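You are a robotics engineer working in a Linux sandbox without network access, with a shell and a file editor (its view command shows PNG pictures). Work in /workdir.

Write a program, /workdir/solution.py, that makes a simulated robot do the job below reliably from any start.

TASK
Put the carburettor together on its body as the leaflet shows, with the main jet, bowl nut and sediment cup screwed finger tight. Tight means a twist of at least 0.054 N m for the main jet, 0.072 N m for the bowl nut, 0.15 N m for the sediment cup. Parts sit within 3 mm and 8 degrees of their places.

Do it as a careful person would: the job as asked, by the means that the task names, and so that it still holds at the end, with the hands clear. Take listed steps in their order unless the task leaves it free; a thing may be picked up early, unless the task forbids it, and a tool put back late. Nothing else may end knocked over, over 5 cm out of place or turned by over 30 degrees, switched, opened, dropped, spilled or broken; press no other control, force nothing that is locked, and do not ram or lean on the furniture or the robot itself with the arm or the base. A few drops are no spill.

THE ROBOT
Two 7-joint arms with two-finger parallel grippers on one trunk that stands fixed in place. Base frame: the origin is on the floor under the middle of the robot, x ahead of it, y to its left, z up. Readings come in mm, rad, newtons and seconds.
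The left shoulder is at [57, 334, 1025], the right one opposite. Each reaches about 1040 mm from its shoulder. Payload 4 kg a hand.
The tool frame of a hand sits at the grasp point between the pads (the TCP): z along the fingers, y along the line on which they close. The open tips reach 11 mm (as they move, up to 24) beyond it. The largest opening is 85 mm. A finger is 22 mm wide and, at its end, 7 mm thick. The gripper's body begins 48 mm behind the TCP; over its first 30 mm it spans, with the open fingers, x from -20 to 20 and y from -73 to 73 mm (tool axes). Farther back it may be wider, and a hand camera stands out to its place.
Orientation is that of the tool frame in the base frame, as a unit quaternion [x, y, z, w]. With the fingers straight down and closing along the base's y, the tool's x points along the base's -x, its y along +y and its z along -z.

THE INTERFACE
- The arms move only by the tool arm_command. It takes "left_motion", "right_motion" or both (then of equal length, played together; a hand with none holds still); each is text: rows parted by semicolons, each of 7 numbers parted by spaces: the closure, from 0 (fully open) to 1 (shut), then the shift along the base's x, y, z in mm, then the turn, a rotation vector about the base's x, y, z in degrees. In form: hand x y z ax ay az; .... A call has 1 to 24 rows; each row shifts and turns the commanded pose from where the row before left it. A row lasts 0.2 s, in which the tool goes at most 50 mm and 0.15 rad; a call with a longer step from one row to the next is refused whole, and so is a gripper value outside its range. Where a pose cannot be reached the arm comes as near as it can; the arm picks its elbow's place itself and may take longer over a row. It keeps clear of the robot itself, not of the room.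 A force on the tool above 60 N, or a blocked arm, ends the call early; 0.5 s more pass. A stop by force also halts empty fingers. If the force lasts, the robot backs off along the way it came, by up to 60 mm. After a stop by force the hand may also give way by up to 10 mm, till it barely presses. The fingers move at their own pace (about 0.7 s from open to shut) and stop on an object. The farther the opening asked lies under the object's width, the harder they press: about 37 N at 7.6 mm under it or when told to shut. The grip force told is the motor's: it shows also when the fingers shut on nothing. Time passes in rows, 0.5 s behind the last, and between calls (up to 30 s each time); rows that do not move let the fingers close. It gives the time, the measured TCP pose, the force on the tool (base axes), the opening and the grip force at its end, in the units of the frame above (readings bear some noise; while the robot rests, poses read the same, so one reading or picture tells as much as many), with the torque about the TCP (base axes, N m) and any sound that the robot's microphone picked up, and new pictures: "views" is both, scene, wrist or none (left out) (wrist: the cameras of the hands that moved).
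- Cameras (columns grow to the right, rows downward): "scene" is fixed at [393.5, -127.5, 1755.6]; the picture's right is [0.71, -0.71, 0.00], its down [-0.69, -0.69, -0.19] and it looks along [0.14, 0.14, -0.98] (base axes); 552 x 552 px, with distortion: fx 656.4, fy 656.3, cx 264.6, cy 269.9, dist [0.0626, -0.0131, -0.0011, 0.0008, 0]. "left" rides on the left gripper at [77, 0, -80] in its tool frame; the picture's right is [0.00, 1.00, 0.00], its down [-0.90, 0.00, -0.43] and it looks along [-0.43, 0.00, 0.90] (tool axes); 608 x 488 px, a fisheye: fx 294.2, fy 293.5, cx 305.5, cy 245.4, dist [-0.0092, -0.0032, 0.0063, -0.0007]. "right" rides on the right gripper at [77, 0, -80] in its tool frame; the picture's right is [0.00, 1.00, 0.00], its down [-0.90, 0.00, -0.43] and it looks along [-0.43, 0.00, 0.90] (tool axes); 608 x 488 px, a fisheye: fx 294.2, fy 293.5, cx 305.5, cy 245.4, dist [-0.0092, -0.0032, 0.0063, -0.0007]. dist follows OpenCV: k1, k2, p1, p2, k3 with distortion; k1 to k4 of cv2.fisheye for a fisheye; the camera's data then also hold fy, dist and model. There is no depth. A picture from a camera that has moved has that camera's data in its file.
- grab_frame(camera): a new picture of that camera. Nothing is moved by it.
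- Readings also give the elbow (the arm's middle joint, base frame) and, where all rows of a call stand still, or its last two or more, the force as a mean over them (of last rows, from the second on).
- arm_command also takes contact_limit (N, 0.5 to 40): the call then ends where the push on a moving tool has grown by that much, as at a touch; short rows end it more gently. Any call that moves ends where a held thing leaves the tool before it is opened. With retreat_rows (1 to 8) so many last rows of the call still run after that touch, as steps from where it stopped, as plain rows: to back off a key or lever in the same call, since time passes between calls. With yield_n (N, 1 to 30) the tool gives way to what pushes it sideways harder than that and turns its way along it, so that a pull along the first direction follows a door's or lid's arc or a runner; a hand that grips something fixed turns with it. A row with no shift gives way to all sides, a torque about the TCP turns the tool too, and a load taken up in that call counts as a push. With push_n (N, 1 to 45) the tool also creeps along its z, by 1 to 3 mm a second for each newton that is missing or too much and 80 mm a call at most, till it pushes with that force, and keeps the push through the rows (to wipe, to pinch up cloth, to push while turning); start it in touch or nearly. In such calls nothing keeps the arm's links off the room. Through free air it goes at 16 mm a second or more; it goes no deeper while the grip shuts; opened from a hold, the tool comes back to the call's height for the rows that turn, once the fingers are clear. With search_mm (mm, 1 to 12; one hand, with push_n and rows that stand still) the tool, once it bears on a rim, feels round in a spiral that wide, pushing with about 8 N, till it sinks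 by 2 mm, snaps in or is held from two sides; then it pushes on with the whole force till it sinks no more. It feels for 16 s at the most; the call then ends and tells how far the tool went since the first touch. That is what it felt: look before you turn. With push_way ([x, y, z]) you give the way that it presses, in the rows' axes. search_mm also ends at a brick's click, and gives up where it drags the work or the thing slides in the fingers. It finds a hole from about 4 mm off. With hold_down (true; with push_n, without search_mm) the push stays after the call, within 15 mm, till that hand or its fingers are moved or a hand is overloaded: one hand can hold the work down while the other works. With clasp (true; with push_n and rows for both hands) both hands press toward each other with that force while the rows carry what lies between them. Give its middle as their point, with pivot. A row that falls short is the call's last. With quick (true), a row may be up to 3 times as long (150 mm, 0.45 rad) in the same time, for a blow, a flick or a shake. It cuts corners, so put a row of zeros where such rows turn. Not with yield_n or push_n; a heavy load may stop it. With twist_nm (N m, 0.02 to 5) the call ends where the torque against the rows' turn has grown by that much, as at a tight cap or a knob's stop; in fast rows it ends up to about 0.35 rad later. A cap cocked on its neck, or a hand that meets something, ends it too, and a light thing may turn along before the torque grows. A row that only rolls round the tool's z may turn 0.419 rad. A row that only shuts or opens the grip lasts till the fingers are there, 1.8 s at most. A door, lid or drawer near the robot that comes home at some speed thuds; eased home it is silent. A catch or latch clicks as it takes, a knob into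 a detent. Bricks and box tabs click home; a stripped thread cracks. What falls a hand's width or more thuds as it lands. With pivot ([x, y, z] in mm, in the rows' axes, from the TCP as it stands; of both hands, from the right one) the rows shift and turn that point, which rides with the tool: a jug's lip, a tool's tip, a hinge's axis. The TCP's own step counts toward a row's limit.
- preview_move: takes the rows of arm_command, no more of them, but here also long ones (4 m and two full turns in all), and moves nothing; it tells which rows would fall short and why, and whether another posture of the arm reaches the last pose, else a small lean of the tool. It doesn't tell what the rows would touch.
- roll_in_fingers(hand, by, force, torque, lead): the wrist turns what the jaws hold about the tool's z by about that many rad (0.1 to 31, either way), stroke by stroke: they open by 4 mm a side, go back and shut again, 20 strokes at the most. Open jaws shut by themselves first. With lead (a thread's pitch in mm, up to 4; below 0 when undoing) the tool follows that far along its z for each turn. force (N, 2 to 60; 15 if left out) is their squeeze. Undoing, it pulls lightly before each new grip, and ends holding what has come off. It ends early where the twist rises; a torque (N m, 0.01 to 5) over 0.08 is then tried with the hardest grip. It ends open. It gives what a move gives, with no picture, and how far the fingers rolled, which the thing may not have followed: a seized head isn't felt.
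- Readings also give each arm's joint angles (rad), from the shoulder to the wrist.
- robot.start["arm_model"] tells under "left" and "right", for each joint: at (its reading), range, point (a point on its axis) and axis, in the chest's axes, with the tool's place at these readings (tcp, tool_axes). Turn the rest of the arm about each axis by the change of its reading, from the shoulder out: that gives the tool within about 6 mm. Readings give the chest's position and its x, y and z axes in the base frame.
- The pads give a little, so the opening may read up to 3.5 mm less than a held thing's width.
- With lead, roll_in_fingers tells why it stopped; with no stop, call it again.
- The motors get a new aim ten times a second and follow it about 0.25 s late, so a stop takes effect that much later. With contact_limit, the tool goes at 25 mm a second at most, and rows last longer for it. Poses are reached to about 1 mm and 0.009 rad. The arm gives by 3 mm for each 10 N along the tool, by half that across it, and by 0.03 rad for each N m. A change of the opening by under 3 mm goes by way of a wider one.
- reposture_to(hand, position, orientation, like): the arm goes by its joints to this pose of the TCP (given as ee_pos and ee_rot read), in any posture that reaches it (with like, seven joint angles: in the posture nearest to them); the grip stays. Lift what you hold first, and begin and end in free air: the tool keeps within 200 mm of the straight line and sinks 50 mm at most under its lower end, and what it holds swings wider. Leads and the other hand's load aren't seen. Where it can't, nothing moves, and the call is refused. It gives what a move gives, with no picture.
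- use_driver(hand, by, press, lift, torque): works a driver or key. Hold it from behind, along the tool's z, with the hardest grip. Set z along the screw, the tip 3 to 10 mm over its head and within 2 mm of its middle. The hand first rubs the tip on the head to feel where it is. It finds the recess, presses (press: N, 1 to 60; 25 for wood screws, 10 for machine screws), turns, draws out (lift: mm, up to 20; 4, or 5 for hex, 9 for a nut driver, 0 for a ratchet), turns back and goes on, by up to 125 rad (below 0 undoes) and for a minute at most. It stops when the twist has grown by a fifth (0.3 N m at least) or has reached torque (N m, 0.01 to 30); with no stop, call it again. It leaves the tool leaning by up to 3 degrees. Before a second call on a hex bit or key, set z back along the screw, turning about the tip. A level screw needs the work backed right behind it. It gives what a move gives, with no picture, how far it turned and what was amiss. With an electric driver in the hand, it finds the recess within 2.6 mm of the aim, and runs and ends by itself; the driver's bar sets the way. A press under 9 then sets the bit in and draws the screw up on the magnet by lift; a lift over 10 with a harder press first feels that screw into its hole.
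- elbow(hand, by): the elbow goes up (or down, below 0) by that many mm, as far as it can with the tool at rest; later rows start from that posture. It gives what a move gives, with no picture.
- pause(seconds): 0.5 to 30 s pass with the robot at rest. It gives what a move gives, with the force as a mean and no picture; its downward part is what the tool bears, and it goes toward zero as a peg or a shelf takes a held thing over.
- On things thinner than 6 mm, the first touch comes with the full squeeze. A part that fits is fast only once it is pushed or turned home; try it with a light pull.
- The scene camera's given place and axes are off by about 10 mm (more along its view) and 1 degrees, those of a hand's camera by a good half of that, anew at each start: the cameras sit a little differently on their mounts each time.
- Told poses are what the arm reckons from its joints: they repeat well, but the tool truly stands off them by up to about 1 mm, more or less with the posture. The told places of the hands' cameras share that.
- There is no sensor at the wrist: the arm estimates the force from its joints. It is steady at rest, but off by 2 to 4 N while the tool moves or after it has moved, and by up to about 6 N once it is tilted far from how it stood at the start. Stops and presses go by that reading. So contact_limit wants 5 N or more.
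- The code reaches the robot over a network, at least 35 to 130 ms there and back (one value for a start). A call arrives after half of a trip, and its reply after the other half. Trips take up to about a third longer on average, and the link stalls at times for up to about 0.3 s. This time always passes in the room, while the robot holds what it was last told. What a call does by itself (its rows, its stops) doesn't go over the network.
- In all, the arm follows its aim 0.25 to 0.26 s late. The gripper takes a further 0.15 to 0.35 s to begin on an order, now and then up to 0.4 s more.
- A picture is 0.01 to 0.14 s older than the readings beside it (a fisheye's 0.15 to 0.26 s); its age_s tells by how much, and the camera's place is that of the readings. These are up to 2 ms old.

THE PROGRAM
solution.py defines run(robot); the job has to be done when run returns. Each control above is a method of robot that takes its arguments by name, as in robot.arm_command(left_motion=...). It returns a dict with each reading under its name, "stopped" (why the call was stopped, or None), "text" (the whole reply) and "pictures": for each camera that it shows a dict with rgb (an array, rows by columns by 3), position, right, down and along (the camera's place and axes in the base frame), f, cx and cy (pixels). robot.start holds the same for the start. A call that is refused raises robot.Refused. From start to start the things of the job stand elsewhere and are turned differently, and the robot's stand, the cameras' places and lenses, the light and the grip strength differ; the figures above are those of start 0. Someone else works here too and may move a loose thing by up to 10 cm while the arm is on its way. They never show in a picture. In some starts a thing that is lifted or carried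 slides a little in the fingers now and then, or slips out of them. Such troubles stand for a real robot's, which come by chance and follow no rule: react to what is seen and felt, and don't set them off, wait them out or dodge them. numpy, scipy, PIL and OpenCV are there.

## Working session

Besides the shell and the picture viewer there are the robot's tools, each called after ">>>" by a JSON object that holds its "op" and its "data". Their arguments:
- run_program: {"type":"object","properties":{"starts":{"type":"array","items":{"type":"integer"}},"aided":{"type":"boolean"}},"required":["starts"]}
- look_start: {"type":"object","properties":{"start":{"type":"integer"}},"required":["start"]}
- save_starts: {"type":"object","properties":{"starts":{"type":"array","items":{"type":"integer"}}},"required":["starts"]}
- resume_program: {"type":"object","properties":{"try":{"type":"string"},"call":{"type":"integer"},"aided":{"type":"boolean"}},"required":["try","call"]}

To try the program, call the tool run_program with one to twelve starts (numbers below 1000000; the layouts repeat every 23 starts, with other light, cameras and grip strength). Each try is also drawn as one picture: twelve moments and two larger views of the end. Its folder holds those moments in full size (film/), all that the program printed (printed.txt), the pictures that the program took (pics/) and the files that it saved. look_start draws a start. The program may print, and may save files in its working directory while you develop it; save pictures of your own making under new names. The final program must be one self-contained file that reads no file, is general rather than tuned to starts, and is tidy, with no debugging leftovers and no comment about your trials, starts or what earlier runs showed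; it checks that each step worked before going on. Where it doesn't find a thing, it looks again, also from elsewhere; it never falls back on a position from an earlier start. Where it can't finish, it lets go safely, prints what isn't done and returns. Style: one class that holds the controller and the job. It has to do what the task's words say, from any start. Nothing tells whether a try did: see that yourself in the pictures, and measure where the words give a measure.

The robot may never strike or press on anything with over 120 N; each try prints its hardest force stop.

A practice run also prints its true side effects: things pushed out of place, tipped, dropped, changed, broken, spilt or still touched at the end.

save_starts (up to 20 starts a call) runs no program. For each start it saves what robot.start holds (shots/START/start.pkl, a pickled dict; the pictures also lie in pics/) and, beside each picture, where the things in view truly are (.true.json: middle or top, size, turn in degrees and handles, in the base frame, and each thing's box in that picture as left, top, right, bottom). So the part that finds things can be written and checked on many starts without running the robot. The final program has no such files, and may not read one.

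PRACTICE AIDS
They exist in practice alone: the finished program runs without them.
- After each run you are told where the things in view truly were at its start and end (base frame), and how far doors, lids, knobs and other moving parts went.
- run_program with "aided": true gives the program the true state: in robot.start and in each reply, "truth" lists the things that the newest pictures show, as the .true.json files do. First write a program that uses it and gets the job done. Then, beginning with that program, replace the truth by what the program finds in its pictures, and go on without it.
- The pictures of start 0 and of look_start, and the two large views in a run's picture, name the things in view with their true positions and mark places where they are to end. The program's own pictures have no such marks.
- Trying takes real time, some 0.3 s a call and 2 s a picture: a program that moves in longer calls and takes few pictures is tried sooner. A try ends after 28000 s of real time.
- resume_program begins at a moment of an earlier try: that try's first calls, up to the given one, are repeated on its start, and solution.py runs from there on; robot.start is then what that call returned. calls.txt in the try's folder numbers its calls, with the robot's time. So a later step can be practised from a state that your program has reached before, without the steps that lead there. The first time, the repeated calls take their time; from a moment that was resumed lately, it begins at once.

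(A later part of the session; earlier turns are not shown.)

```bash
cd /workdir && cat build.sh && cat src/a_geometry.py src/b_models.py
```

```text
#!/bin/bash
# build.sh [resume-run part-name] ; STOP=part ; FINAL=1
cd /workdir; cat src/[a-g]_*.py > solution.py
[ -n "$FINAL" ] && exit
R=None; [ -n "$1" ] && R="'/workdir/runs/$1/ck_${2// /_}.pkl'" && grep "CHECKPOINT $2 [0-9]" runs/$1/log.txt
echo "RESUME=$R; STOP='$STOP'" >> solution.py; cat dev/harness.py >> solution.py; [ -n "$EXTRA" ] && cat $EXTRA >> solution.py; python3 -m py_compile solution.py
"""Puts a float carburettor together with the right hand and its camera.

Every thing on the table is a model of simple prisms. The models are found in the pictures by
their edges and colours, and they also tell where the hand has room. Lengths are in mm and
angles in degrees. A model's z axis points up as it sits in the finished carburettor.
"""
from types import SimpleNamespace as Record

import cv2
import numpy as np
from scipy.spatial.transform import Rotation

X, Y, Z = np.eye(3)
# Materials. ANY is for solids that only stand for the room something takes.
BRASS, STEEL, CAST, CREAM, BLACK, RED, GREEN, BLUE, MESH, PAINT, WOOD, PAPER, ANY = range(13)


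def unit(vectors):
    return vectors / (np.linalg.norm(vectors, axis=-1, keepdims=True) + 1e-12)


def wrap(angle):
    return (angle + 180) % 360 - 180


def bearing(vector):
    return np.degrees(np.arctan2(vector[1], vector[0]))


def turn(degrees):
    """The matrix of a rotation vector."""
    return Rotation.from_rotvec(degrees, degrees=True).as_matrix()


def turn_between(start, end):
    return Rotation.from_matrix(end @ start.T).as_rotvec(degrees=True)


def tilt(thing):
    """The angle between a thing's z axis and the upright."""
    return np.degrees(np.arccos(thing.axes[2, 2].clip(-1, 1)))


def hand_axes(heading, lean):
    """Tool axes: the camera is on the heading's side, and the fingers lean toward it."""
    return turn(heading * Z) @ turn(-lean * Y) @ np.diag([1., -1., -1.])


def heading_and_lean(axes):
    """The inverse of hand_axes."""
    forward = unit(np.cross(Z, axes[:, 1]))
    return bearing(forward), np.degrees(np.arctan2(forward @ axes[:, 2], -axes[2, 2]))


def grid(*spans, step):
    """Offsets that reach so far to both sides along each axis."""
    ticks = [np.arange(-(span // step), span // step + 1) * step for span in spans]
    return np.stack(np.meshgrid(*ticks), -1).reshape(-1, len(spans))


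def solid(foot, head, low, high, material, bore=0., middle=(0, 0)):
    """The solid between two level convex outlines, with an upright round bore at its middle."""
    return Record(material=material, bore=bore, middle=np.array(middle, float),
                  bottom=np.c_[foot, np.full(len(foot), low)],
                  top=np.c_[head, np.full(len(head), high)])


def circle(radius, at=(0, 0), sides=36):
    angles = (np.arange(sides) + .5) * 2 * np.pi / sides
    return radius * np.c_[np.cos(angles), np.sin(angles)] + at


def oblong(left, right, front, back):
    return np.array([[left, front], [right, front], [right, back], [left, back]], float)


def disc(radius, low, high, material, at=(0, 0), bore=0., top_radius=None):
    return solid(circle(radius, at), circle(top_radius or radius, at), low, high, material, bore, at)


def hexagon(across, low, high, material, bore=0.):
    outline = circle(across / np.sqrt(3), sides=6)
    return solid(outline, outline, low, high, material, bore)


def block(left, right, front, back, low, high, material):
    outline = oblong(left, right, front, back)
    return solid(outline, outline, low, high, material, middle=outline.mean(0))


def model(*solids, step=.7, axes=np.eye(3)):
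    """Samples of the solids' edges and faces, and the planes that bound each solid, turned to the axes."""
    edges, faces, hulls = [], [], []

    def shares(length):
        count = max(1, round(length / step))
        return (np.arange(count)[:, None] + .5) / count

    def add_edge(start, end, one, other):
        length = np.linalg.norm(end - start)
        along = shares(length)
        weight = length / len(along) * (piece.material != ANY)
        edges.extend([*point, *(end - start) / length, *one, *other, weight]
                     for point in start + along * (end - start))

    def add_face(a, b, c, d, normal, material):
        width = np.linalg.norm(b - a + c - d) / 2
        height = np.linalg.norm(d - a + c - b) / 2
        u, v = shares(width / 2), shares(height / 2)[:, None]
        points = ((1 - v) * (a + u * (b - a)) + v * (d + u * (c - d))).reshape(-1, 3)
        faces.extend([*point, *normal, material, width * height / len(points)] for point in points)

    for piece in solids:
        bottom, top, sides = piece.bottom, piece.top, len(piece.top)
        normals = unit(np.cross(np.roll(bottom, -1, 0) - bottom, top - bottom))
        if piece.bore < .6 * np.linalg.norm(top[0, :2] - piece.middle):
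            reaches = np.r_[(normals * top).sum(1), top[0, 2], -bottom[0, 2]]
            hulls.append((np.vstack([normals, Z, -Z]) @ axes.T, reaches))
        for i in range(sides):
            add_face(bottom[i - 1], bottom[i], top[i], top[i - 1], normals[i - 1], piece.material)
            add_edge(bottom[i], top[i], normals[i - 1], normals[i])
        for rim, facing in (top, Z), (bottom, -Z):
            centre = np.r_[piece.middle, rim[0, 2]]
            inner = centre + piece.bore * unit(rim - centre)
            for i in range(sides):
                add_edge(rim[i - 1], rim[i], normals[i - 1], facing)
                add_face(rim[i - 1], rim[i], inner[i], inner[i - 1], facing, piece.material)
            mouth = np.c_[circle(piece.bore, piece.middle), np.full(36, rim[0, 2])]
            for i in range(36 if piece.bore else 0):
                add_edge(mouth[i - 1], mouth[i], facing, unit(centre - mouth[i]))
    edges, faces = np.array(edges), np.array(faces)
    edges[:, :12] = edges[:, :12] @ np.kron(np.eye(4), axes.T)
    faces[:, :6] = faces[:, :6] @ np.kron(np.eye(2), axes.T)
    points = np.vstack([edges[:, :3], faces[:, :3]])
    points = points[np.unique((points / step).round(), axis=0, return_index=True)[1]]
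    return Record(edges=edges, faces=faces, hulls=hulls, points=points, radius=np.linalg.norm(points, axis=1).max())


def placed(shape, origin, axes=np.eye(3)):
    return Record(shape=shape, origin=np.array(origin, float), axes=axes)


def resting(shape, point, level, axes):
    """The shape with these axes, over the point and down on the level."""
    return placed(shape, [*point[:2], level - (shape.edges[:, :3] @ axes[2]).min()], axes)


def in_world(thing, points):
    return np.asarray(points) @ thing.axes.T + thing.origin


def in_thing(thing, points):
    return (np.asarray(points) - thing.origin) @ thing.axes


def grip_on(thing, tcp, axes):
    """The thing as it lies in the axes of a hand at this pose."""
    return placed(thing.shape, (thing.origin - tcp) @ axes, axes.T @ thing.axes)


def carried(grip, tcp, axes):
    return placed(grip.shape, tcp + axes @ grip.origin, axes @ grip.axes)


def holding(grip, origin, axes):
    """The pose of the hand that holds a thing at this origin and with these axes."""
    axes = axes @ grip.axes.T
    return origin - axes @ grip.origin, axes


def paced(steps, pace):
    """The same way in rows of at most pace mm and 8 degrees that set off and end gently."""
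    effort = np.maximum(np.linalg.norm(steps[:, :3], axis=1) / pace,
                        np.linalg.norm(steps[:, 3:], axis=1) / 8) + 1e-6
    rows = np.r_[.4, np.ones(int(effort.sum()) + 1), .4]
    marks = np.r_[0, np.cumsum(rows)] * effort.sum() / rows.sum()
    sums = np.vstack([np.zeros(6), np.cumsum(steps, 0)])
    way = [np.interp(marks, np.r_[0, np.cumsum(effort)], column) for column in sums.T]
    return np.diff(np.transpose(way), axis=0)


SEAT, BOSS = (0, -15.5), (68, 0)
BODY = model(
    block(-59.3, 94.3, -44.3, 47.3, 0, 6, PAINT),
    *[disc(4.6, 6, 7, STEEL, (x, y)) for x in (-50, 85) for y in (-35, 38)],
    block(-35, 35, 33.4, 38.6, 6, 52.5, PAINT),
    block(-29, 29, -33, 33, 12, 47, ANY),
    block(30, 55, -7, 7, 41, 54, ANY),
    disc(32, 54.3, 60, CAST),
    disc(26.4, 60, 66, CAST, bore=24),
    disc(6.9, 60, 79, CAST),
    disc(6.9, 79, 80, CAST, bore=3.25, top_radius=6),
    disc(5.2, 60, 65, BRASS, SEAT, bore=3),
    block(-8.8, -5.5, -23.1, -16, 60, 83, CAST),
    block(5.5, 8.8, -23.1, -16, 60, 83, CAST),
    disc(14.9, 41, 60, CAST, BOSS),
    disc(9, 60, 68, CAST, BOSS, bore=6.35),
    block(65, 71, -35, -15, 45, 51, ANY),
    step=1.5)
PLATE = model(block(-59.3, 94.3, -44.3, 47.3, 0, 6, PAINT), step=4)
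LEAFLET = model(solid(oblong(-210, 210, 0, 193), oblong(-210, 210, 134, 136), 0, 265, PAPER, middle=(0, 135)), step=5)
FLOAT_OUTLINE = np.array([turn(angle * Z)[:2, 0] * 22.8 for angle in np.linspace(61, 299, 25)])
# The loose things, the most telling first.
SHAPES = {
    'jet board': model(block(-85, 85, -55, 55, 0, 12, WOOD), block(-24, -16, 14, 38, 12, 20, WOOD),
                       block(56, 64, 8.5, 43.5, 12, 20, WOOD), disc(2, 12, 20, WOOD, (20, 26)),
                       *[disc(radius, 11.9, 12.1, BLACK, (x, -28))
                         for x, radius in ((-60, 3.5), (-20, 3.3), (20, 3), (60, 6.2))], step=1.5),
    'float bowl': model(disc(29.2, -15, 13.3, BRASS), disc(29.2, 13.3, 14.6, BRASS, bore=3, top_radius=28), step=1),
    'seal board': model(block(-42, 42, -42, 42, 0, 10, WOOD), block(-20, -12, -34, 34, 10, 18, WOOD),
                        block(12, 20, -34, 34, 10, 18, WOOD), step=1.5),
    'notched rest': model(block(-16, 16, -16, 16, 0, 4.6, WOOD), block(-6, 6, -6, 6, 4.6, 13.8, WOOD)),
    'float': model(solid(FLOAT_OUTLINE, FLOAT_OUTLINE, -7.8, 7.8, CREAM, bore=7.7),
                   block(11, 23.2, -4.8, 4.8, 1.3, 2.2, STEEL), step=1),
    'bowl seal': model(disc(29.6, -.4, .4, BLACK, bore=26.7), step=1),
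    'cup seal': model(disc(13.5, -.8, 1, GREEN, bore=9.9)),
    'fibre washer': model(disc(7.8, -.6, 1, RED, bore=3.1)),
    'hinge pin': model(disc(1.4, -13, 13, STEEL), axes=turn(90 * X)),
    'sediment cup': model(disc(12.9, -16.5, 7, CAST), disc(12.9, 7, 9, CAST, top_radius=11.8),
                          hexagon(15.4, 9, 16.5, CAST)),
    'main jet': model(disc(2.6, -14, -9, BRASS), hexagon(11.7, -9, 1, BRASS), disc(2.3, 1, 13.8, BRASS)),
    'fuel strainer': model(disc(5.9, -11, -9, BLUE), disc(5.9, -9, -1, MESH), disc(5.9, -1, 1, BLUE),
                           disc(5.9, 1, 9, MESH), disc(5.9, 9, 11, BLUE)),
    'bowl nut': model(hexagon(14, -5.5, 5.5, STEEL, bore=2.7)),
    'emulsion tube': model(disc(2.9, -9.8, 9.2, BRASS), disc(2.9, 9.2, 10, BRASS, top_radius=2.3)),
    'float needle': model(disc(1.1, -10, -8, RED, top_radius=2.7), disc(2.7, -8, 9.7, STEEL))}
# The turn about z after which a thing that is not round looks the same again.
PERIODS = {'jet board': 360, 'seal board': 180, 'notched rest': 90, 'float': 360, 'hinge pin': 180,
           'sediment cup': 60, 'main jet': 60, 'bowl nut': 60}
# By how much the slender parts may have fallen over.
FALLS = {'sediment cup': (90,), 'main jet': (45, 80, 107), 'fuel strainer': (45, 90), 'bowl nut': (45, 90),
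         'emulsion tube': (40, 90), 'float needle': (40, 90)}
# The thin parts are laid out on holders, where they are looked for first.
HOLDERS = {'bowl seal': ('seal board', (0, 0, 19)), 'cup seal': ('jet board', (60, 26, 21)),
           'fibre washer': ('jet board', (-20, 26, 21)), 'hinge pin': ('notched rest', (0, 0, 15))}


def part(seat, width, tips, entry, rest=None, floor=None, squeeze=0, ahead=0, aside=0,
         ways=range(0, 360, 10), leeway=3, keyed=False, pitch=0, twist=0):
    """How a part is held and put in. Heights are those of its middle, in the body's axes.

    seat: where it ends. entry: just clear of what it goes into. rest: where it comes to bear.
    floor: for a part that is let fall, the lowest that the fingertips may go instead.
    width, squeeze: its width in the grip and the opening asked. ways: headings to take it from.
    tips: the fingertips' height on it. ahead, aside: its place between the pads.
    leeway: how much more than it must the hand may lean as it puts the part in.
    keyed: its x axis must end toward the body's front. pitch, twist: of its thread, and when it is tight.
    """
    return Record(**locals())


FLATS = range(30, 360, 60)
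# The parts in the leaflet's order.
PARTS = {
    'emulsion tube': part((0, 0, 64), 5.9, tips=2, entry=90, floor=82),
    'main jet': part((0, 0, 89), 12, tips=-4.5, entry=94, rest=92, ways=FLATS, pitch=.8, twist=.054),
    'float needle': part((*SEAT, 64), 5.5, tips=4.5, entry=78.2, floor=83.7, ahead=4),
    'float': part((0, 0, 74), 46, tips=-4, entry=98, rest=74, squeeze=38, leeway=10, keyed=True,
                  ways=[way + off for way in (0, 180) for off in range(-44, 45, 11)]),
    'hinge pin': part((0, -19.7, 79), 26, tips=-4, entry=84.5, rest=79, ahead=5, ways=(0, 180), keyed=True),
    'bowl seal': part((0, 0, 61), 4.5, tips=-3.2, entry=86, floor=83, aside=26.95, leeway=20),
    'float bowl': part((0, 0, 77), 58.5, tips=-5, entry=98, rest=77, squeeze=50, leeway=10),
    'fibre washer': part((0, 0, 93), 16, tips=-2.5, entry=104, rest=94.5, leeway=20),
    'bowl nut': part((0, 0, 100), 14, tips=-3, entry=108.5, rest=104.5, ways=FLATS, pitch=.8, twist=.072),
    'fuel strainer': part((*BOSS, 71), 12, tips=2, entry=79, rest=71, leeway=8),
    'cup seal': part((*BOSS, 61), 27, tips=-3, entry=69, rest=63, squeeze=23, leeway=20),
    'sediment cup': part((*BOSS, 78.8), 25.8, tips=-6.5, entry=98.5, rest=82.5, pitch=1.25, twist=.15)}


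def fingertip(gap):
    """How far the fingertips reach beyond the TCP at this opening."""
    return np.sqrt(57.15 ** 2 - (gap / 2 - 5.4) ** 2) - 32.95


def hand_boxes(gap):
    """The low and high corners of boxes that enclose the +y half of the hand, in tool axes."""
    inner, tip = gap / 2, fingertip(gap)
    boxes = np.array([[-11, inner, tip - 38, 11, inner + 7.5, tip],
                      [-9, inner, tip - 45, 9, inner + 14, tip - 9],
                      [-15, inner, -60, 15, inner + 33, tip - 41],
                      [-20, 0, -80, 20, 73, -42],
                      [-42, 0, -140, 42, 50, -78],
                      [0, 0, -125, 105, 30, -65],
                      [-50, 0, -360, 50, 50, -140]])
    return boxes[:, :3], boxes[:, 3:]


# How much more room each of these boxes is given than the fingers' ends.
MARGINS = np.array([0, 0, 2, 4, 4, 4, 4])


# For each material: log(red / green), log(blue / green) and log(green), then the spread of each.
COLOURS = np.array([[.15, -.55, -.2, .09, .2, .6],
                    [.02, -.03, -.1, .06, .08, .8],
                    [.01, -.03, -.1, .03, .04, .6],
                    [.02, -.12, .5, .04, .06, .35],
                    [.0, -.03, -1.1, .13, .18, .4],
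                    [.62, -.2, -.35, .2, .13, .4],
                    [-.35, -.38, -.1, .18, .12, .4],
                    [-.27, .38, -.35, .15, .16, .65],
                    [-.1, .14, -.05, .13, .17, .55],
                    [-.21, .21, -.35, .07, .06, .45],
                    [.17, -.31, .25, .045, .07, .4],
                    [.01, -.03, .55, .05, .06, .25]], np.float32)
TABLE_COLOUR = np.array([0, 0, -.22, .04, .05, .17], np.float32)
FAINT, COLOUR_WEIGHT, DOUBT = .025, .2, .02
MIDDLE = np.array([304, 244])
```

```bash
cd /workdir && ls runs/029_start18 runs/029_start18/pics | head -80; cut -c1-260 runs/029_start18/log.txt | awk '/CHECKPOINT main jet/,/CHECKPOINT float needle/'
```

```text
runs/029_start18:
calls.txt
ck_bowl_seal.pkl
ck_emulsion_tube.pkl
ck_float.pkl
ck_float_bowl.pkl
ck_float_needle.pkl
ck_hinge_pin.pkl
ck_main_jet.pkl
film
film.png
log.txt
meta.pkl
pics
printed.txt
solution.py

runs/029_start18/pics:
000_left.json
000_left.png
000_right.json
000_right.png
000_scene.json
000_scene.png
008_right.json
008_right.png
012_right.json
012_right.png
017_right.json
017_right.png
021_right.json
021_right.png
025_right.json
025_right.png
030_right.json
030_right.png
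034_right.json
034_right.png
046_right.json
046_right.png
050_right.json
050_right.png
053_right.json
053_right.png
057_right.json
057_right.png
060_right.json
060_right.png
065_right.json
065_right.png
069_right.json
069_right.png
075_right.json
075_right.png
084_right.json
084_right.png
088_right.json
088_right.png
091_right.json
091_right.png
107_right.json
107_right.png
111_right.json
111_right.png
117_right.json
117_right.png
126_right.json
126_right.png
129_right.json
129_right.png
132_right.json
132_right.png
155_right.json
155_right.png
159_right.json
159_right.png
163_right.json
163_right.png
166_right.json
166_right.png
CHECKPOINT main jet 84 cpu 174 real 332
> locate main jet
   #85 154 arm_c 1  [ 504.3 -405.6  880.8] [-0.3  0.9] F [ 1.4  0.  -0.2] Tz -0.06 g 60.5 0.0 right joints allow a turn about the tool's z of: [4.189, -3.84]
   #86 158 arm_c 12  [476.9 -74.2 824.7] [76.6  0. ] F [-0.4 -0.8 -0.9] Tz -0.05 g 60.5 0.0 right joints allow a turn about the tool's z of: [4.712, -3.142]
   #87 159 pause 1  [477.1 -74.5 824.9] [76.5  0. ] F [-0.2 -1.1 -0.6] Tz -0.08 g 60.5 0.1 
   #89 162 arm_c 14  [476.2 -74.3 824.5] [-13.4   0.1] F [ 0.1 -0.9 -0.5] Tz -0.09 g 60.5 0.0 right joints allow a turn about the tool's z of: [3.142, -4.712]
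   #90 163 pause 1  [476.2 -74.5 824.2] [-13.2   0.1] F [ 0.4  0.1 -0.3] Tz -0.12 g 60.5 0.0 
= fit 0.27 main jet at [476.74 -74.47 754.27] tilt 0 | err [ 0.7 -0.5  0.3] true tilt 0
= choose_grasp main jet direct True [ 0.   0.  19.7] [30.  0.]
> pick main jet
   #92 168 arm_c 8  [475.4 -74.4 811.3] [31.9  0.1] F [ 0.6 -0.7  0.6] Tz -0.06 g 60.5 0.0 right joints allow a turn about the tool's z of: [4.014, -4.014]
   #93 170 arm_c 1  [475.3 -74.3 811.2] [31.9  0.1] F [ 0.4 -0.3  0.5] Tz -0.08 g 23.0 0.1 right joints allow a turn about the tool's z of: [4.014, -4.014]
   #94 170 arm_c 1  [477.2 -74.3 800.6] [31.3  0. ] F [-0.4 -0.4  0.4] Tz -0.04 g 23.0 0.1 right joints allow a turn about the tool's z of: [4.014, -4.014]
   #95 171 pause 1  [477.1 -74.4 801. ] [31.3  0. ] F [0.  0.  0.4] Tz -0.02 g 23.0 0.1 
   #97 175 arm_c 14 cl [477.4 -74.5 773.7] [32.4  0. ] F [ 0.  -0.5  0.6] Tz -0.1 g 23.0 0.0 right joints allow a turn about the tool's z of: [4.014, -3.84]
   #98 176 arm_c 1  [477.4 -74.6 773.7] [32.4  0. ] F [ 0.7 -0.1  1.5] Tz -0.1 g 23.0 0.0 right joints allow a turn about the tool's z of: [4.014, -4.014]
   #99 177 arm_c 1  [476.9 -74.6 774.1] [32.4  0. ] F [ 0.9 -0.7  0.1] Tz -0.14 g 12.1 21.0 right joints allow a turn about the tool's z of: [4.014, -4.014]
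   #100 178 pause 1  [476.9 -74.6 774.1] [32.4  0. ] F [ 0.7 -0.9 -0.2] Tz -0.15 g 12.1 20.8 
   #101 179 arm_c 4  [476.4 -74.8 780.3] [32.4  0. ] F [-0.1  0.1 -1.6] Tz -0.23 g 12.1 21.2 right joints allow a turn about the tool's z of: [4.014, -3.84]
   #102 180 arm_c 3  [476.8 -74.5 799.8] [32.4  0. ] F [-0.7  0.3 -2.8] Tz -0.19 g 12.1 21.5 right joints allow a turn about the tool's z of: [4.014, -3.84]
   #103 182 pause 1  [476.6 -74.7 799.4] [32.4  0. ] F [-0.1 -0.2 -2. ] Tz -0.14 g 12.1 21.2 
= see_grip [-0.42  0.3  19.83] [ 1. -0.] merit 0.28 main jet at [476.4  -75.14 779.57] tilt 1 | err [ 0.4 -1.1  0.6] true tilt 0
> insert main jet
   #105 186 arm_c 15  [ 505.  -404.9  876. ] [-0.1  0.9] F [-0.3 -1.4  0.2] Tz -0.06 g 12.1 20.9 right joints allow a turn about the tool's z of: [4.189, -3.84]
   #106 187 pause 1  [ 505.1 -404.7  876.2] [-0.1  0.9] F [ 0.  -1.3  0.1] Tz -0.03 g 12.1 20.7 
= see_grip [-0.32  0.35 19.83] [ 1. -0.] merit 0.23 main jet at [ 505.1  -405.09  856.37] tilt 0 | err [ 0.1 -1.1  0.4] true tilt 1
   #108 189 arm_c 8 cl [ 505.3 -405.3  861.3] [-0.1  0.9] F [ 0.5 -1.8  1.8] Tz -0.15 g 12.1 21.7 right joints allow a turn about the tool's z of: [4.189, -3.84]
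   #109 190 pause 1  [ 505.3 -405.3  861.4] [-0.1  0.9] F [ 0.6 -1.6  0.8] Tz -0.17 g 12.1 20.5 
= see_grip [-0.18  0.34 19.84] [ 1.2 -0.1] merit 0.23 main jet at [ 505.44 -405.68  841.56] tilt 0 | err [-0.6 -0.7 -0.4] true tilt 1
   #111 192 arm_c 4 cl [ 504.8 -404.9  855.6] [-0.1  1.3] F [0.1 0.1 0.2] Tz -0.08 g 12.1 20.6 right joints allow a turn about the tool's z of: [4.189, -3.84]
   #112 192 arm_c 1  [ 504.4 -404.9  855.4] [-0.1  1.6] F [ 0.2 -0.2 -0.9] Tz -0.04 g 12.1 20.6 right joints allow a turn about the tool's z of: [4.189, -3.84]
   #113 193 arm_c 1  [ 504.7 -404.7  855.2] [0.  2.5] F [ 0.3 -1.2 -0.8] Tz -0.09 g 12.1 21.0 right joints allow a turn about the tool's z of: [4.189, -3.84]
   #114 194 arm_c 1  [ 504.7 -404.7  855.4] [0.  1.8] F [ 0.4 -0.1 -0.2] Tz -0.08 g 12.1 20.9 right joints allow a turn about the tool's z of: [4.189, -3.84]
   #115 195 arm_c 1  [ 505.6 -405.6  855.1] [-0.   2.1] F [-0.3  0.6 -0.3] Tz -0.02 g 12.1 20.8 right joints allow a turn about the tool's z of: [4.189, -3.84]
   #116 195 arm_c 1  [ 504.7 -404.6  855.1] [-0.   2.1] F [-0.5 -0.6 -1.5] Tz -0.08 g 12.1 21.1 right joints allow a turn about the tool's z of: [4.189, -3.84]
   #117 197 arm_c 3 cl [ 504.6 -405.1  852.6] [-0.   2.1] F [-1.6  1.5  4.4] Tz -0.17 g 12.1 21.1 right joints allow a turn about the tool's z of: [4.189, -3.84]
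> screw main jet
   #118 245 roll_ 1  [ 504.7 -404.9  850.6] [180.   -2.3] F [-0.7  0.6  0.8] Tz 0.0 g 19.1 0.1 fingers rolled: 12.566 | strokes: 5
   #119 246 arm_c 1  [ 504.7 -404.9  850.6] [180.   -2.3] F [-0.6  0.3  0.6] Tz -0.01 g 19.1 0.0 right joints allow a turn about the tool's z of: [1.047, -6.283]
   #120 312 roll_ 1  [ 503.9 -405.5  850.5] [-118.3   -0.6] F [-0.3 -0.8  0. ] Tz 0.03 g 19.1 0.1 fingers rolled: 11.938 | strokes: 6 | stopped: the twist at the wrist rose to the torque asked for
   #121 313 arm_c 1  [ 503.9 -405.5  850.5] [-118.3   -0.6] F [-0.5 -0.7  0.6] Tz -0.02 g 12.1 20.7 right joints allow a turn about the tool's z of: [2.094, -5.934]
   #122 315 arm_c 10  [ 503.7 -404.6  850.5] [-178.1   -2.9] F [-2.2  0.1  0.7] Tz -0.12 g 12.1 21.0 right joints allow a turn about the tool's z of: [1.047, -6.283]
   #123 316 arm_c 1  [ 503.7 -404.6  850.5] [-178.    -2.9] F [-3.5  0.9  0.5] Tz -0.11 g 12.1 21.2 right joints allow a turn about the tool's z of: [1.047, -6.283]
   #124 317 pause 1  [ 503.7 -404.6  850.5] [-178.    -2.9] F [-3.2  1.   0.2] Tz -0.13 g 12.1 20.3 
   #125 318 arm_c 1  [ 504.1 -405.1  850.7] [-178.    -2.9] F [-1.   0.2 -0.6] Tz -0.11 g 23.0 0.0 right joints allow a turn about the tool's z of: [1.047, -6.283]
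   #126 319 pause 1  [ 504.  -405.   850.6] [-178.    -2.9] F [-0.8  0.  -0.4] Tz -0.09 g 23.0 0.0 
= twist main jet 0.050
   #127 321 arm_c 6  [ 503.9 -405.9  885.4] [-178.   -3.] F [-0.4  0.1 -2. ] Tz -0.21 g 23.0 0.1 right joints allow a turn about the tool's z of: [1.047, -6.283]
> seated main jet
   #128 325 arm_c 15  [ 503.7 -392.3  897.8] [-84.4   9.8] F [-0.9 -0.9  0.1] Tz -0.01 g 23.0 0.0 right joints allow a turn about the tool's z of: [2.618, -5.411]
   #129 326 pause 1  [ 503.8 -392.5  898.2] [-84.5   9.9] F [-1.8 -1.4  0.6] Tz -0.02 g 23.0 0.0 
SEAT main jet 0.33 [-0.21  0.1   0.07] tilt 1.5 | true (array([-0.31, -0.05, -0.26]), 0)
   #131 331 arm_c 21  [ 500.4 -416.4  898.4] [65.1 10.1] F [ 1.1 -0.6 -0.9] Tz -0.06 g 23.0 0.0 right joints allow a turn about the tool's z of: [5.411, -2.618]
   #132 332 pause 1  [ 500.5 -416.4  898.2] [65.1 10. ] F [ 1.5  0.2 -0.7] Tz -0.04 g 23.0 0.1 
SEAT main jet 0.28 [-0.04  0.23  0.57] tilt 0.2 | true (array([-0.31, -0.05, -0.26]), 0)
CHECKPOINT float needle 133 cpu 179 real 515
```

```bash
cd /workdir && cut -c1-230 runs/029_start18/log.txt | sed 's/right joints allow.*//' | awk '/CHECKPOINT float bowl/,0' | head -90; cat runs/029_start18/printed.txt | tail -5; grep -h ' g 12\.[0-9] ' runs/029_start13/log.txt | sed 's/right joints allow.*//' | tail -8
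```

```text
CHECKPOINT float bowl 287 cpu 198 real 810
> locate float bowl
   #288 551 arm_c 1  [ 491.2 -437.4  861.8] [65.6 30.4] F [-0.4  0.6 -1.4] Tz -0.18 g 60.1 0.0 
   #289 554 arm_c 10  [ 530.  -652.1  825.3] [10.3 -0.4] F [ 0.7 -1.1 -0.5] Tz -0.03 g 60.1 0.0 
   #290 555 pause 1  [ 530.  -652.3  825. ] [10.4 -0.2] F [ 0.2 -1.6 -0.4] Tz -0.05 g 60.1 0.1 
   #292 558 arm_c 14  [ 530.3 -654.4  824.9] [-79.4   0.2] F [ 0.1  0.8 -1.7] Tz -0.03 g 60.1 0.0 
   #293 560 pause 1  [ 530.3 -654.4  824.8] [-79.3   0.1] F [ 0.6  0.6 -2. ] Tz -0.05 g 60.1 0.0 
= fit 0.49 float bowl at [ 531.03 -653.77  755.2 ] tilt 0 | err [ 1.  -0.8  0.2] true tilt 0
= choose_grasp float bowl direct True [ 0.    0.   13.99] [-40.   0.]
> pick float bowl
   #295 562 arm_c 8  [ 530.6 -653.5  808.8] [-36.7   0.1] F [ 0.8 -0.6 -0.9] Tz -0.11 g 60.1 0.0 
   #296 563 arm_c 1  [ 531.2 -653.6  808.4] [-36.7   0.1] F [-1.5  0.1  0. ] Tz -0.09 g 69.8 0.0 
   #297 564 arm_c 1  [ 530.7 -654.1  797.1] [-36.3   0.1] F [-0.1  1.2 -0.4] Tz -0.18 g 69.8 0.0 
   #298 565 pause 1  [ 531.  -653.7  797. ] [-36.3   0. ] F [-0.6  0.8 -1.1] Tz -0.23 g 69.8 0.1 
   #300 569 arm_c 14 cl [ 530.9 -653.5  769.1] [-35.3  -0.1] F [ 1.6 -0.7  0.4] Tz -0.09 g 69.8 0.1 
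   #301 570 arm_c 1  [ 531.6 -654.5  769.4] [-35.3  -0.1] F [-0.9  0.5 -0.9] Tz -0.09 g 69.8 0.1 
   #302 571 arm_c 1  [ 531.6 -654.5  769.4] [-35.3  -0. ] F [ 0.   0.2 -0.3] Tz -0.09 g 57.7 20.9 
   #303 572 pause 1  [ 531.6 -654.5  769.4] [-35.3  -0. ] F [-0.2  0.3 -0.1] Tz -0.1 g 57.7 20.1 
   #304 574 arm_c 4  [ 531.2 -654.2  775.1] [-35.3  -0.1] F [-0.2 -0.7 -2.3] Tz -0.08 g 57.7 20.3 
   #305 575 arm_c 3  [ 531.3 -654.6  794.7] [-35.3  -0. ] F [-0.1 -0.7 -3. ] Tz -0.07 g 57.7 20.3 
   #306 576 pause 1  [ 531.2 -654.3  794.2] [-35.3  -0.1] F [ 0.3  0.  -2.3] Tz -0.05 g 57.7 20.4 
= see_grip [-1.29  0.18 14.16] [ 0.7 -0.1] merit 0.37 float bowl at [ 530.06 -653.65  780.04] tilt 1 | err [ 0.1 -0.6  0. ] true tilt 0
> insert float bowl
   #308 579 arm_c 13  [ 509.5 -413.7  889.7] [-1.5  0.7] F [ 0.7 -1.2 -1.7] Tz -0.05 g 49.9 0.0 
float bowl: it slipped out of the fingers
> recover
   #309 581 arm_c 1  [ 509.6 -414.1  890.8] [-1.5  0.7] F [ 1.   0.7 -1. ] Tz -0.1 g 53.8 0.1 
   #310 582 arm_c 5  [ 508.7 -414.8  920.5] [-1.5  0.7] F [-0.3 -0.2 -2.6] Tz -0.17 g 53.8 0.1 
> locate float bowl
   #311 583 arm_c 1  [ 508.8 -414.7  920.7] [-1.5  0.8] F [-0.1 -0.3 -2. ] Tz -0.13 g 60.1 0.0 
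   #312 585 arm_c 7  [ 509.2 -413.6  945.5] [34.6  0.3] F [-1.4 -0.4 -1.6] Tz -0.15 g 60.1 0.1 
   #313 586 pause 1  [ 509.1 -413.5  945.3] [34.4  0.3] F [-1.7 -0.1 -1.7] Tz -0.13 g 60.1 0.1 
   #315 590 arm_c 14  [ 507.6 -414.1  945.1] [-55.4  -0. ] F [ 0.9 -1.  -0.4] Tz -0.1 g 60.1 0.0 
   #316 591 pause 1  [ 507.8 -414.3  945.5] [-55.4   0.1] F [ 0.6  0.5 -1. ] Tz -0.09 g 60.1 0.0 
= fit 0.00 float bowl at [ 500.01 -421.65  755.26] tilt 0 | err [ -1.  278.4   0.3] true tilt 180
> look_over
   #318 594 arm_c 8  [ 482.6 -408.6  887.8] [-10.6  10.2] F [ 0.6 -0.8 -1. ] Tz -0.07 g 60.1 0.0 
   #319 595 pause 1  [ 482.5 -408.8  887.8] [-10.7  10.2] F [ 0.3 -0.4 -0.7] Tz -0.14 g 60.1 0.1 
= fit 0.45 float bowl at [ 500.31 -701.1   755.25] tilt 0 | err [-0.7 -1.1  0.3] true tilt 180
= fit -0.03 float bowl at [ 415.63 -584.61  773.3 ] tilt 0 | err [-85.4 115.4  18.3] true tilt 180
   #321 602 arm_c 12  [ 502.  -701.   825.7] [-85.1  -0.2] F [ 0.6  0.3 -0.2] Tz -0.14 g 60.1 0.1 
   #322 603 pause 1  [ 501.9 -701.   825.5] [-85.1  -0.2] F [0.8 0.5 0.5] Tz -0.11 g 60.1 0.0 
   #324 606 arm_c 14  [ 499.5 -701.4  825.8] [ 4.8 -0.1] F [ 1.5 -0.2  0. ] Tz -0.05 g 60.1 0.0 
   #325 607 pause 1  [ 499.7 -701.4  826.3] [ 4.7 -0.1] F [ 1.1 -0.5  0. ] Tz -0.05 g 60.1 0.2 
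= fit 0.48 float bowl at [ 499.96 -701.52  755.26] tilt 0 | err [-1.  -1.5  0.3] true tilt 180
= choose_grasp float bowl direct True [ 0.    0.   13.99] [-40.   0.]
> pick float bowl
   #327 610 arm_c 8  [ 499.2 -700.9  808.1] [-40.9  -0.1] F [ 0.4 -1.  -0.7] Tz -0.07 g 60.1 0.1 
   #328 611 arm_c 1  [ 499.7 -700.7  808.3] [-40.7  -0.1] F [-0.2 -1.2 -0.2] Tz -0.11 g 69.8 0.2 
   #329 612 arm_c 1  [ 499.8 -702.   796.4] [-41.3  -0.2] F [-0.8 -0.8 -0.6] Tz -0.01 g 69.8 0.1 
   #330 613 pause 1  [ 499.8 -702.1  796.8] [-41.3  -0.1] F [ 0.2 -1.  -1. ] Tz -0.04 g 69.8 0.1 
   #332 616 arm_c 14 cl [ 500.1 -700.1  768.9] [-41.2  -0.2] F [0.6 0.2 0.4] Tz -0.08 g 69.8 0.1 
   #333 617 arm_c 1  [ 500.  -701.8  769.2] [-41.3  -0.1] F [-0.7  0.6 -0.7] Tz -0.08 g 69.8 0.1 
   #334 619 arm_c 1  [ 500.  -701.6  769.2] [-41.2   0.4] F [-0.9 -1.2 -0.6] Tz -0.07 g 58.5 20.7 
   #335 620 pause 1  [ 500.  -701.6  769.2] [-41.2   0.4] F [-1.2 -1.1 -0.6] Tz -0.06 g 58.5 21.1 
   #336 622 arm_c 4  [ 499.1 -702.1  774.8] [-41.3   0.4] F [-0.4  1.9 -1.9] Tz -0.11 g 58.5 20.7 
   #337 624 arm_c 3  [ 499.  -701.9  792.8] [-41.3  -0. ] F [ 0.8  0.5 -3.2] Tz -0.16 g 58.5 20.0 
   #338 625 pause 1  [ 499.  -701.7  792.5] [-41.3  -0. ] F [ 0.3 -0.2 -2.8] Tz -0.14 g 58.5 19.9 
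= see_grip [-0.41  0.13 13.94] [-1.2  0.4] merit 0.31 float bowl at [ 498.57 -701.57  778.57] tilt 1 | err [-0.4 -0.6 -0.4] true tilt 180
> insert float bowl
   #340 628 arm_c 14  [ 505.3 -403.2  875. ] [ 0.2 -1. ] F [ 1.1 -0.6  1.2] Tz 0.12 g 58.5 20.2 
   #341 629 pause 1  [ 505.3 -403.4  875.2] [ 0.1 -1. ] F [1.1 0.5 0.3] Tz 0.11 g 58.5 20.5 
= see_grip [-0.39  0.18 13.93] [-1.2  0.5] merit 0.31 float bowl at [ 504.66 -403.52  861.28] tilt 1 | err [-0.3 -0.5  0.3] true tilt 178
   #343 632 arm_c 8 cl [ 506.4 -404.6  859.2] [ 0.  -1.3] F [-0.2  0.6 -0.9] Tz 0.04 g 58.5 21.0 
   #344 633 pause 1  [ 506.5 -404.6  859.3] [ 0.  -1.3] F [ 0.   0.8 -0.5] Tz 0.06 g 58.5 20.4 
= see_grip [-0.34  0.19 13.92] [-1.2  0.5] merit 0.34 float bowl at [ 505.85 -404.93  845.39] tilt 0 | err [-0.1 -0.9  0.4] true tilt 178
   #346 634 arm_c 3 cl [ 506.8 -404.8  859.1] [ 0.  -1.3] F [-0.9  0.5  0.4] Tz 0.07 g 58.5 20.6 
   #347 635 arm_c 1  [ 506.7 -404.8  859. ] [ 0.1 -1. ] F [-2.4  2.   7.5] Tz 0.06 g 58.5 20.3 
   #348 636 arm_c 1  [ 506.6 -404.9  857.7] [ 0.1 -0.9] F [-1.1  1.3 13.2] Tz 0.08 g 58.5 20.8 
   #349 636 arm_c 1  [ 507.1 -404.6  855. ] [ 0.1 -0.9] F [-1.   0.3 12.7] Tz 0.1 g 58.5 20.7 
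   #350 637 arm_c 1  [ 507.  -404.6  854.7] [ 0.1 -0.7] F [ 0.3  0.2 13.6] Tz 0.08 g 58.5 20.7 
   #351 638 arm_c 1  [ 506.8 -404.9  854.6] [ 0.2 -0.6] F [ 1.   1.4 13.4] Tz 0.07 g 58.5 20.4 
   #352 639 arm_c 1  [ 506.6 -404.7  853.7] [ 0.2 -0.6] F [ 0.7  1.2 14.7] Tz 0.08 g 58.5 20.7 
   #353 640 arm_c 1  [ 506.8 -404.7  853.3] [-0.1 -1.9] F [ 1.   0.9 14.1] Tz 0.06 g 58.1 20.2 
   #354 640 arm_c 1  [ 507.1 -404.9  852.7] [ 0.  -2.3] F [ 1.1 -0.2 14.1] Tz 0.02 g 58.1 20.7 
   #355 641 arm_c 1  [ 507.  -404.9  852.7] [ 0.  -2.1] F [ 4.  -0.5 11.5] Tz 0.01 g 58.1 20.7 
   #356 642 arm_c 1  [ 506.1 -404.8  852.6] [-0.1 -2.2] F [4.1 0.3 9. ] Tz -0.03 g 58.1 20.2 
   #357 643 arm_c 1  [ 505.7 -404.9  852.6] [-0.1 -2.1] F [ 4.7 -0.2  9. ] Tz -0.05 g 58.1 20.3 
   #358 643 arm_c 1  [ 505.3 -404.7  852.5] [-0.1 -2.3] F [ 4.3 -1.1  6.9] Tz -0.05 g 58.1 20.3 
   #359 644 arm_c 1  [ 505.3 -404.7  852.5] [-0.1 -2.3] F [ 3.9 -0.5  7.3] Tz -0.04 g 58.1 20.5 
   #360 645 arm_c 1  [ 505.4 -404.7  852.5] [-0.1 -2.6] F [ 1.8 -0.5  7.1] Tz -0.07 g 58.1 20.5 
   #361 646 arm_c 13 cl [ 505.4 -404.6  852.3] [ 0.  -2.8] F [ 3.2 -1.3 -2.8] Tz -0.15 g 58.1 20.5 
   #362 647 arm_c 1  [ 505.6 -405.   854.6] [ 0.1 -2.9] F [ 4.1 -0.6 -3.9] Tz -0.16 g 58.1 20.1 
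   #363 648 pause 1  [ 505.6 -404.8  854.7] [ 0.1 -2.9] F [ 4.4 -0.7 -4.1] Tz -0.18 g 58.1 20.3 
= see_grip [ 0.04  0.27 13.92] [-1.4  0.5] merit 0.12 float bowl at [ 504.94 -405.26  840.8 ] tilt 1 | err [ 0.9 -0.3 -7.2] true tilt 180
   #365 649 arm_c 1 cl [ 505.1 -404.8  854.6] [-0.2 -1.4] F [3.9 1.9 0.3] Tz -0.03 g 58.1 20.1 
   #366 650 arm_c 1  [ 505.2 -405.   853.1] [-0.2 -1.6] F [2.5 1.  1.3] Tz -0.03 g 58.1 19.8 
   #367 650 arm_c 1  [ 504.8 -405.   852.3] [-0.1 -0.5] F [ 2.6 -0.6 -2.5] Tz -0.11 g 58.1 19.7 
   #368 651 arm_c 1  [ 504.8 -405.   853. ] [-0.2 -0.6] F [ 1.7 -2.4 -2.9] Tz -0.15 g 58.1 20.0 
   #369 652 arm_c 1  [ 504.8 -404.9  853.1] [-0.2 -0.6] F [ 2.3 -2.4 -2.8] Tz -0.14 g 58.1 20.4 
    r=f(s,*a,**k)
  File "solution.py", line 1095, in set_down
    raise Mishap('there is no place to put it down')
<run_path>.Mishap: there is no place to put it down

   #109 200 arm_c 4 cl [678.8 -35.1 855. ] [45.2 -0. ] F [-2.2  0.7 -0.2] Tz -0.14 g 12.1 19.8 
   #110 201 arm_c 1  [678.7 -35.4 855. ] [45.2 -0.1] F [-0.7  1.7  0.1] Tz -0.12 g 12.1 19.7 
   #111 201 arm_c 1  [678.8 -35.5 855.2] [45.2 -0.1] F [-1.3  0.8 -0.2] Tz 0.03 g 12.1 19.5 
   #112 203 arm_c 3 cl [678.7 -35.4 852.1] [45.2 -0.1] F [-1.4  0.3  3. ] Tz 0.18 g 12.1 19.6 
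   #116 318 arm_c 1  [678.7 -35.7 850.5] [-73.3  -0.4] F [-0.7 -0.1 -0.8] Tz -0.03 g 12.1 20.0 
   #117 321 arm_c 10  [678.5 -35.8 850.5] [-133.3   -1. ] F [-1.6  0.8 -1.6] Tz -0.04 g 12.1 19.8 
   #118 322 arm_c 1  [678.5 -35.7 850.5] [-133.1   -0.9] F [-1.4  1.3 -1.8] Tz -0.12 g 12.1 20.3 
   #119 323 pause 1  [678.5 -35.7 850.5] [-133.1   -0.9] F [-1.2  1.3 -2. ] Tz -0.13 g 12.1 19.6 
```

View /workdir/runs/029_start18/film.png

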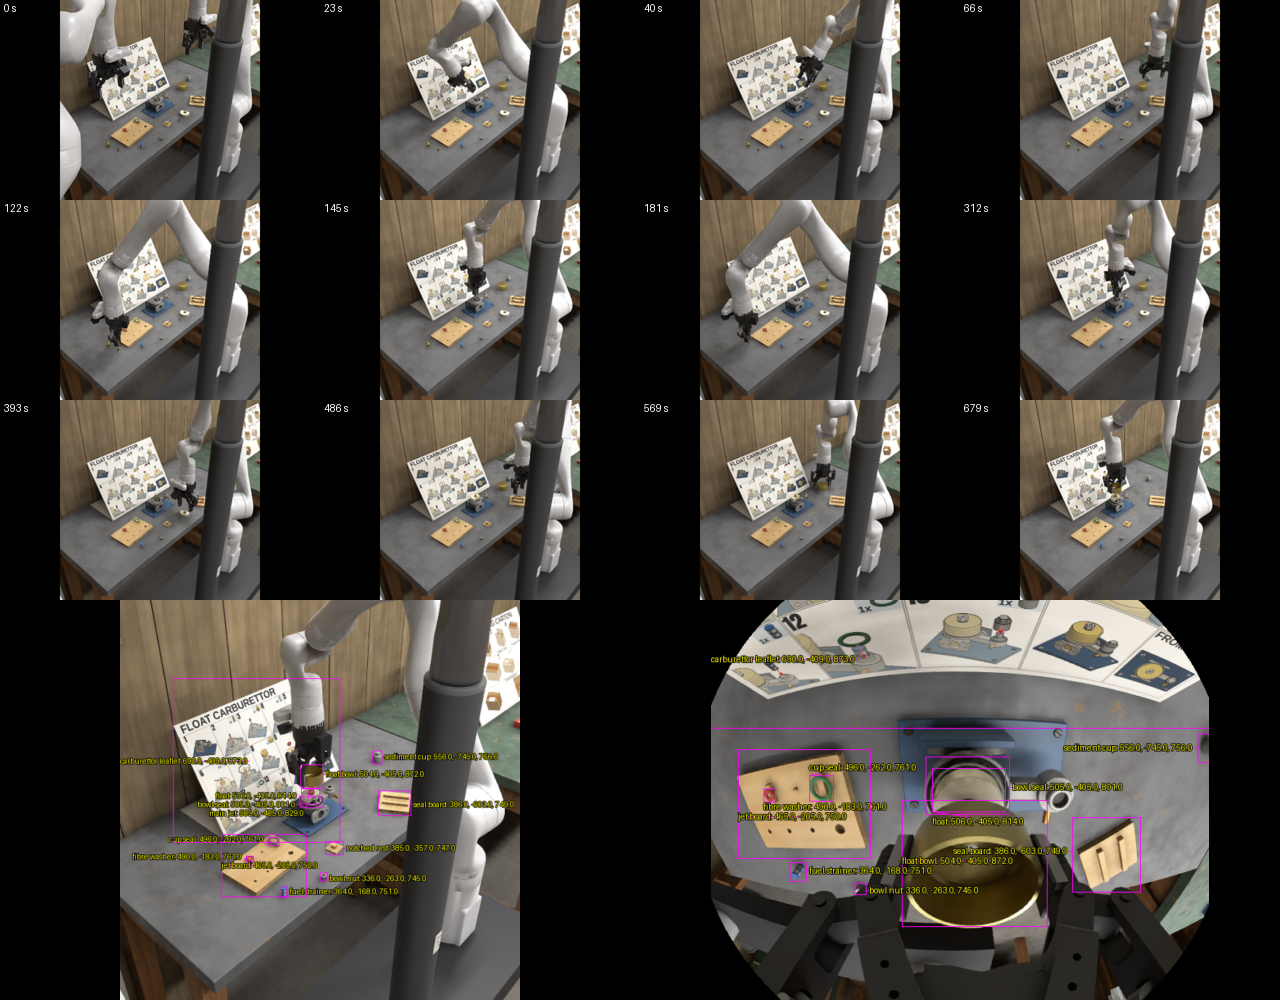

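```bash
cd /workdir && grep -h '#308 ' runs/029_start18/log.txt; sed -n 306,310p runs/029_start18/calls.txt | cut -c1-900; grep -h ' g 12\.[0-9] \|roll_' runs/029_start13/log.txt | sed 's/right joints allow.*//' | tail -3;  cut -c1-230 runs/029_start13/log.txt | sed 's/right joints allow.*//' | awk '/screw main jet/,/CHECKPOINT float needle/'; ls runs; ls runs/029_start18/film
```

```text
   #308 579 arm_c 13  [ 509.5 -413.7  889.7] [-1.5  0.7] F [ 0.7 -1.2 -1.7] Tz -0.05 g 49.9 0.0 right joints allow a turn about the tool's z of: [4.189, -3.84] | heard: thud | stopped in row 13 (right hand): the held thing left the tool; the commanded pose is now th
306 576.0 s pause
307 576.0 s grab_frame
308 579.4 s arm_command
309 580.7 s arm_command
310 582.2 s arm_command
   #117 321 arm_c 10  [678.5 -35.8 850.5] [-133.3   -1. ] F [-1.6  0.8 -1.6] Tz -0.04 g 12.1 19.8 
   #118 322 arm_c 1  [678.5 -35.7 850.5] [-133.1   -0.9] F [-1.4  1.3 -1.8] Tz -0.12 g 12.1 20.3 
   #119 323 pause 1  [678.5 -35.7 850.5] [-133.1   -0.9] F [-1.2  1.3 -2. ] Tz -0.13 g 12.1 19.6 
> screw main jet
   #113 251 roll_ 1  [678.6 -35.4 851. ] [-135.2   -0.1] F [-1.2  2.3  0. ] Tz -0.02 g 19.1 0.0 fingers rolled: 12.566 | strokes: 5
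   #114 252 arm_c 1  [678.6 -35.4 851. ] [-135.2   -0.1] F [-1.5  2.1 -0.1] Tz -0.04 g 19.1 0.0 
   #115 317 roll_ 1  [678.7 -35.7 850.5] [-73.3  -0.4] F [-0.3  0.1 -0.6] Tz 0.01 g 19.1 0.1 fingers rolled: 11.938 | strokes: 6 | stopped: the twist at the wrist rose to the torque asked for
   #116 318 arm_c 1  [678.7 -35.7 850.5] [-73.3  -0.4] F [-0.7 -0.1 -0.8] Tz -0.03 g 12.1 20.0 
   #117 321 arm_c 10  [678.5 -35.8 850.5] [-133.3   -1. ] F [-1.6  0.8 -1.6] Tz -0.04 g 12.1 19.8 
   #118 322 arm_c 1  [678.5 -35.7 850.5] [-133.1   -0.9] F [-1.4  1.3 -1.8] Tz -0.12 g 12.1 20.3 
   #119 323 pause 1  [678.5 -35.7 850.5] [-133.1   -0.9] F [-1.2  1.3 -2. ] Tz -0.13 g 12.1 19.6 
   #120 324 arm_c 1  [678.5 -35.7 850.6] [-133.1   -0.9] F [-1.3  1.5 -1.7] Tz -0.04 g 23.1 0.0 
   #121 325 pause 1  [678.5 -35.7 850.5] [-133.1   -0.9] F [-0.9  1.4 -1.7] Tz -0.07 g 23.1 0.0 
= twist main jet 0.060
   #122 327 arm_c 6  [678.9 -35.7 886.3] [-133.1   -0.9] F [-1.4  1.2 -0.2] Tz -0.06 g 23.1 0.0 
> seated main jet
   #123 330 arm_c 13  [671.1 -26.2 897.2] [-49.4  10.2] F [-0.7  1.2 -0.7] Tz 0.08 g 23.1 0.0 
   #124 331 pause 1  [671.1 -26.2 897.3] [-49.5  10.2] F [-0.5  1.1 -0.8] Tz 0.0 g 23.1 0.0 
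SEAT main jet 0.34 [-0.17  0.03  0.09] tilt 1.3 | true (array([-0.23,  0.58, -0.26]), 0)
   #126 337 arm_c 22  [680.2 -48.  897. ] [100.4   9.9] F [-1.4  2.6 -0.4] Tz 0.01 g 23.1 0.1 
   #127 338 pause 1  [680.2 -47.8 897.1] [100.2   9.9] F [-0.9  2.  -0.2] Tz -0.07 g 23.1 0.0 
SEAT main jet 0.29 [-0.12  0.09  0.19] tilt 0.6 | true (array([-0.23,  0.58, -0.26]), 0)
CHECKPOINT float needle 128 cpu 135 real 481
003_start0
004_start18
005_start15
005_start16
005_start18
005_start9
006_start18
007_start18
008_start18
009_start18
010_start18
011_start18
012_start18
013_start18
014_start18
015_start18
016_start18
017_start18
018_start18
019_start18
020_start18
021_start18
022_start18
023_start18
024_start18
025_start18
026_start18
027_start1
027_start8
028_start0
028_start11
028_start15
028_start16
028_start20
028_start9
029_start13
029_start18
00_0s.png
01_23s.png
02_40s.png
03_66s.png
04_122s.png
05_145s.png
06_181s.png
07_312s.png
08_393s.png
09_486s.png
10_569s.png
11_679s.png
```

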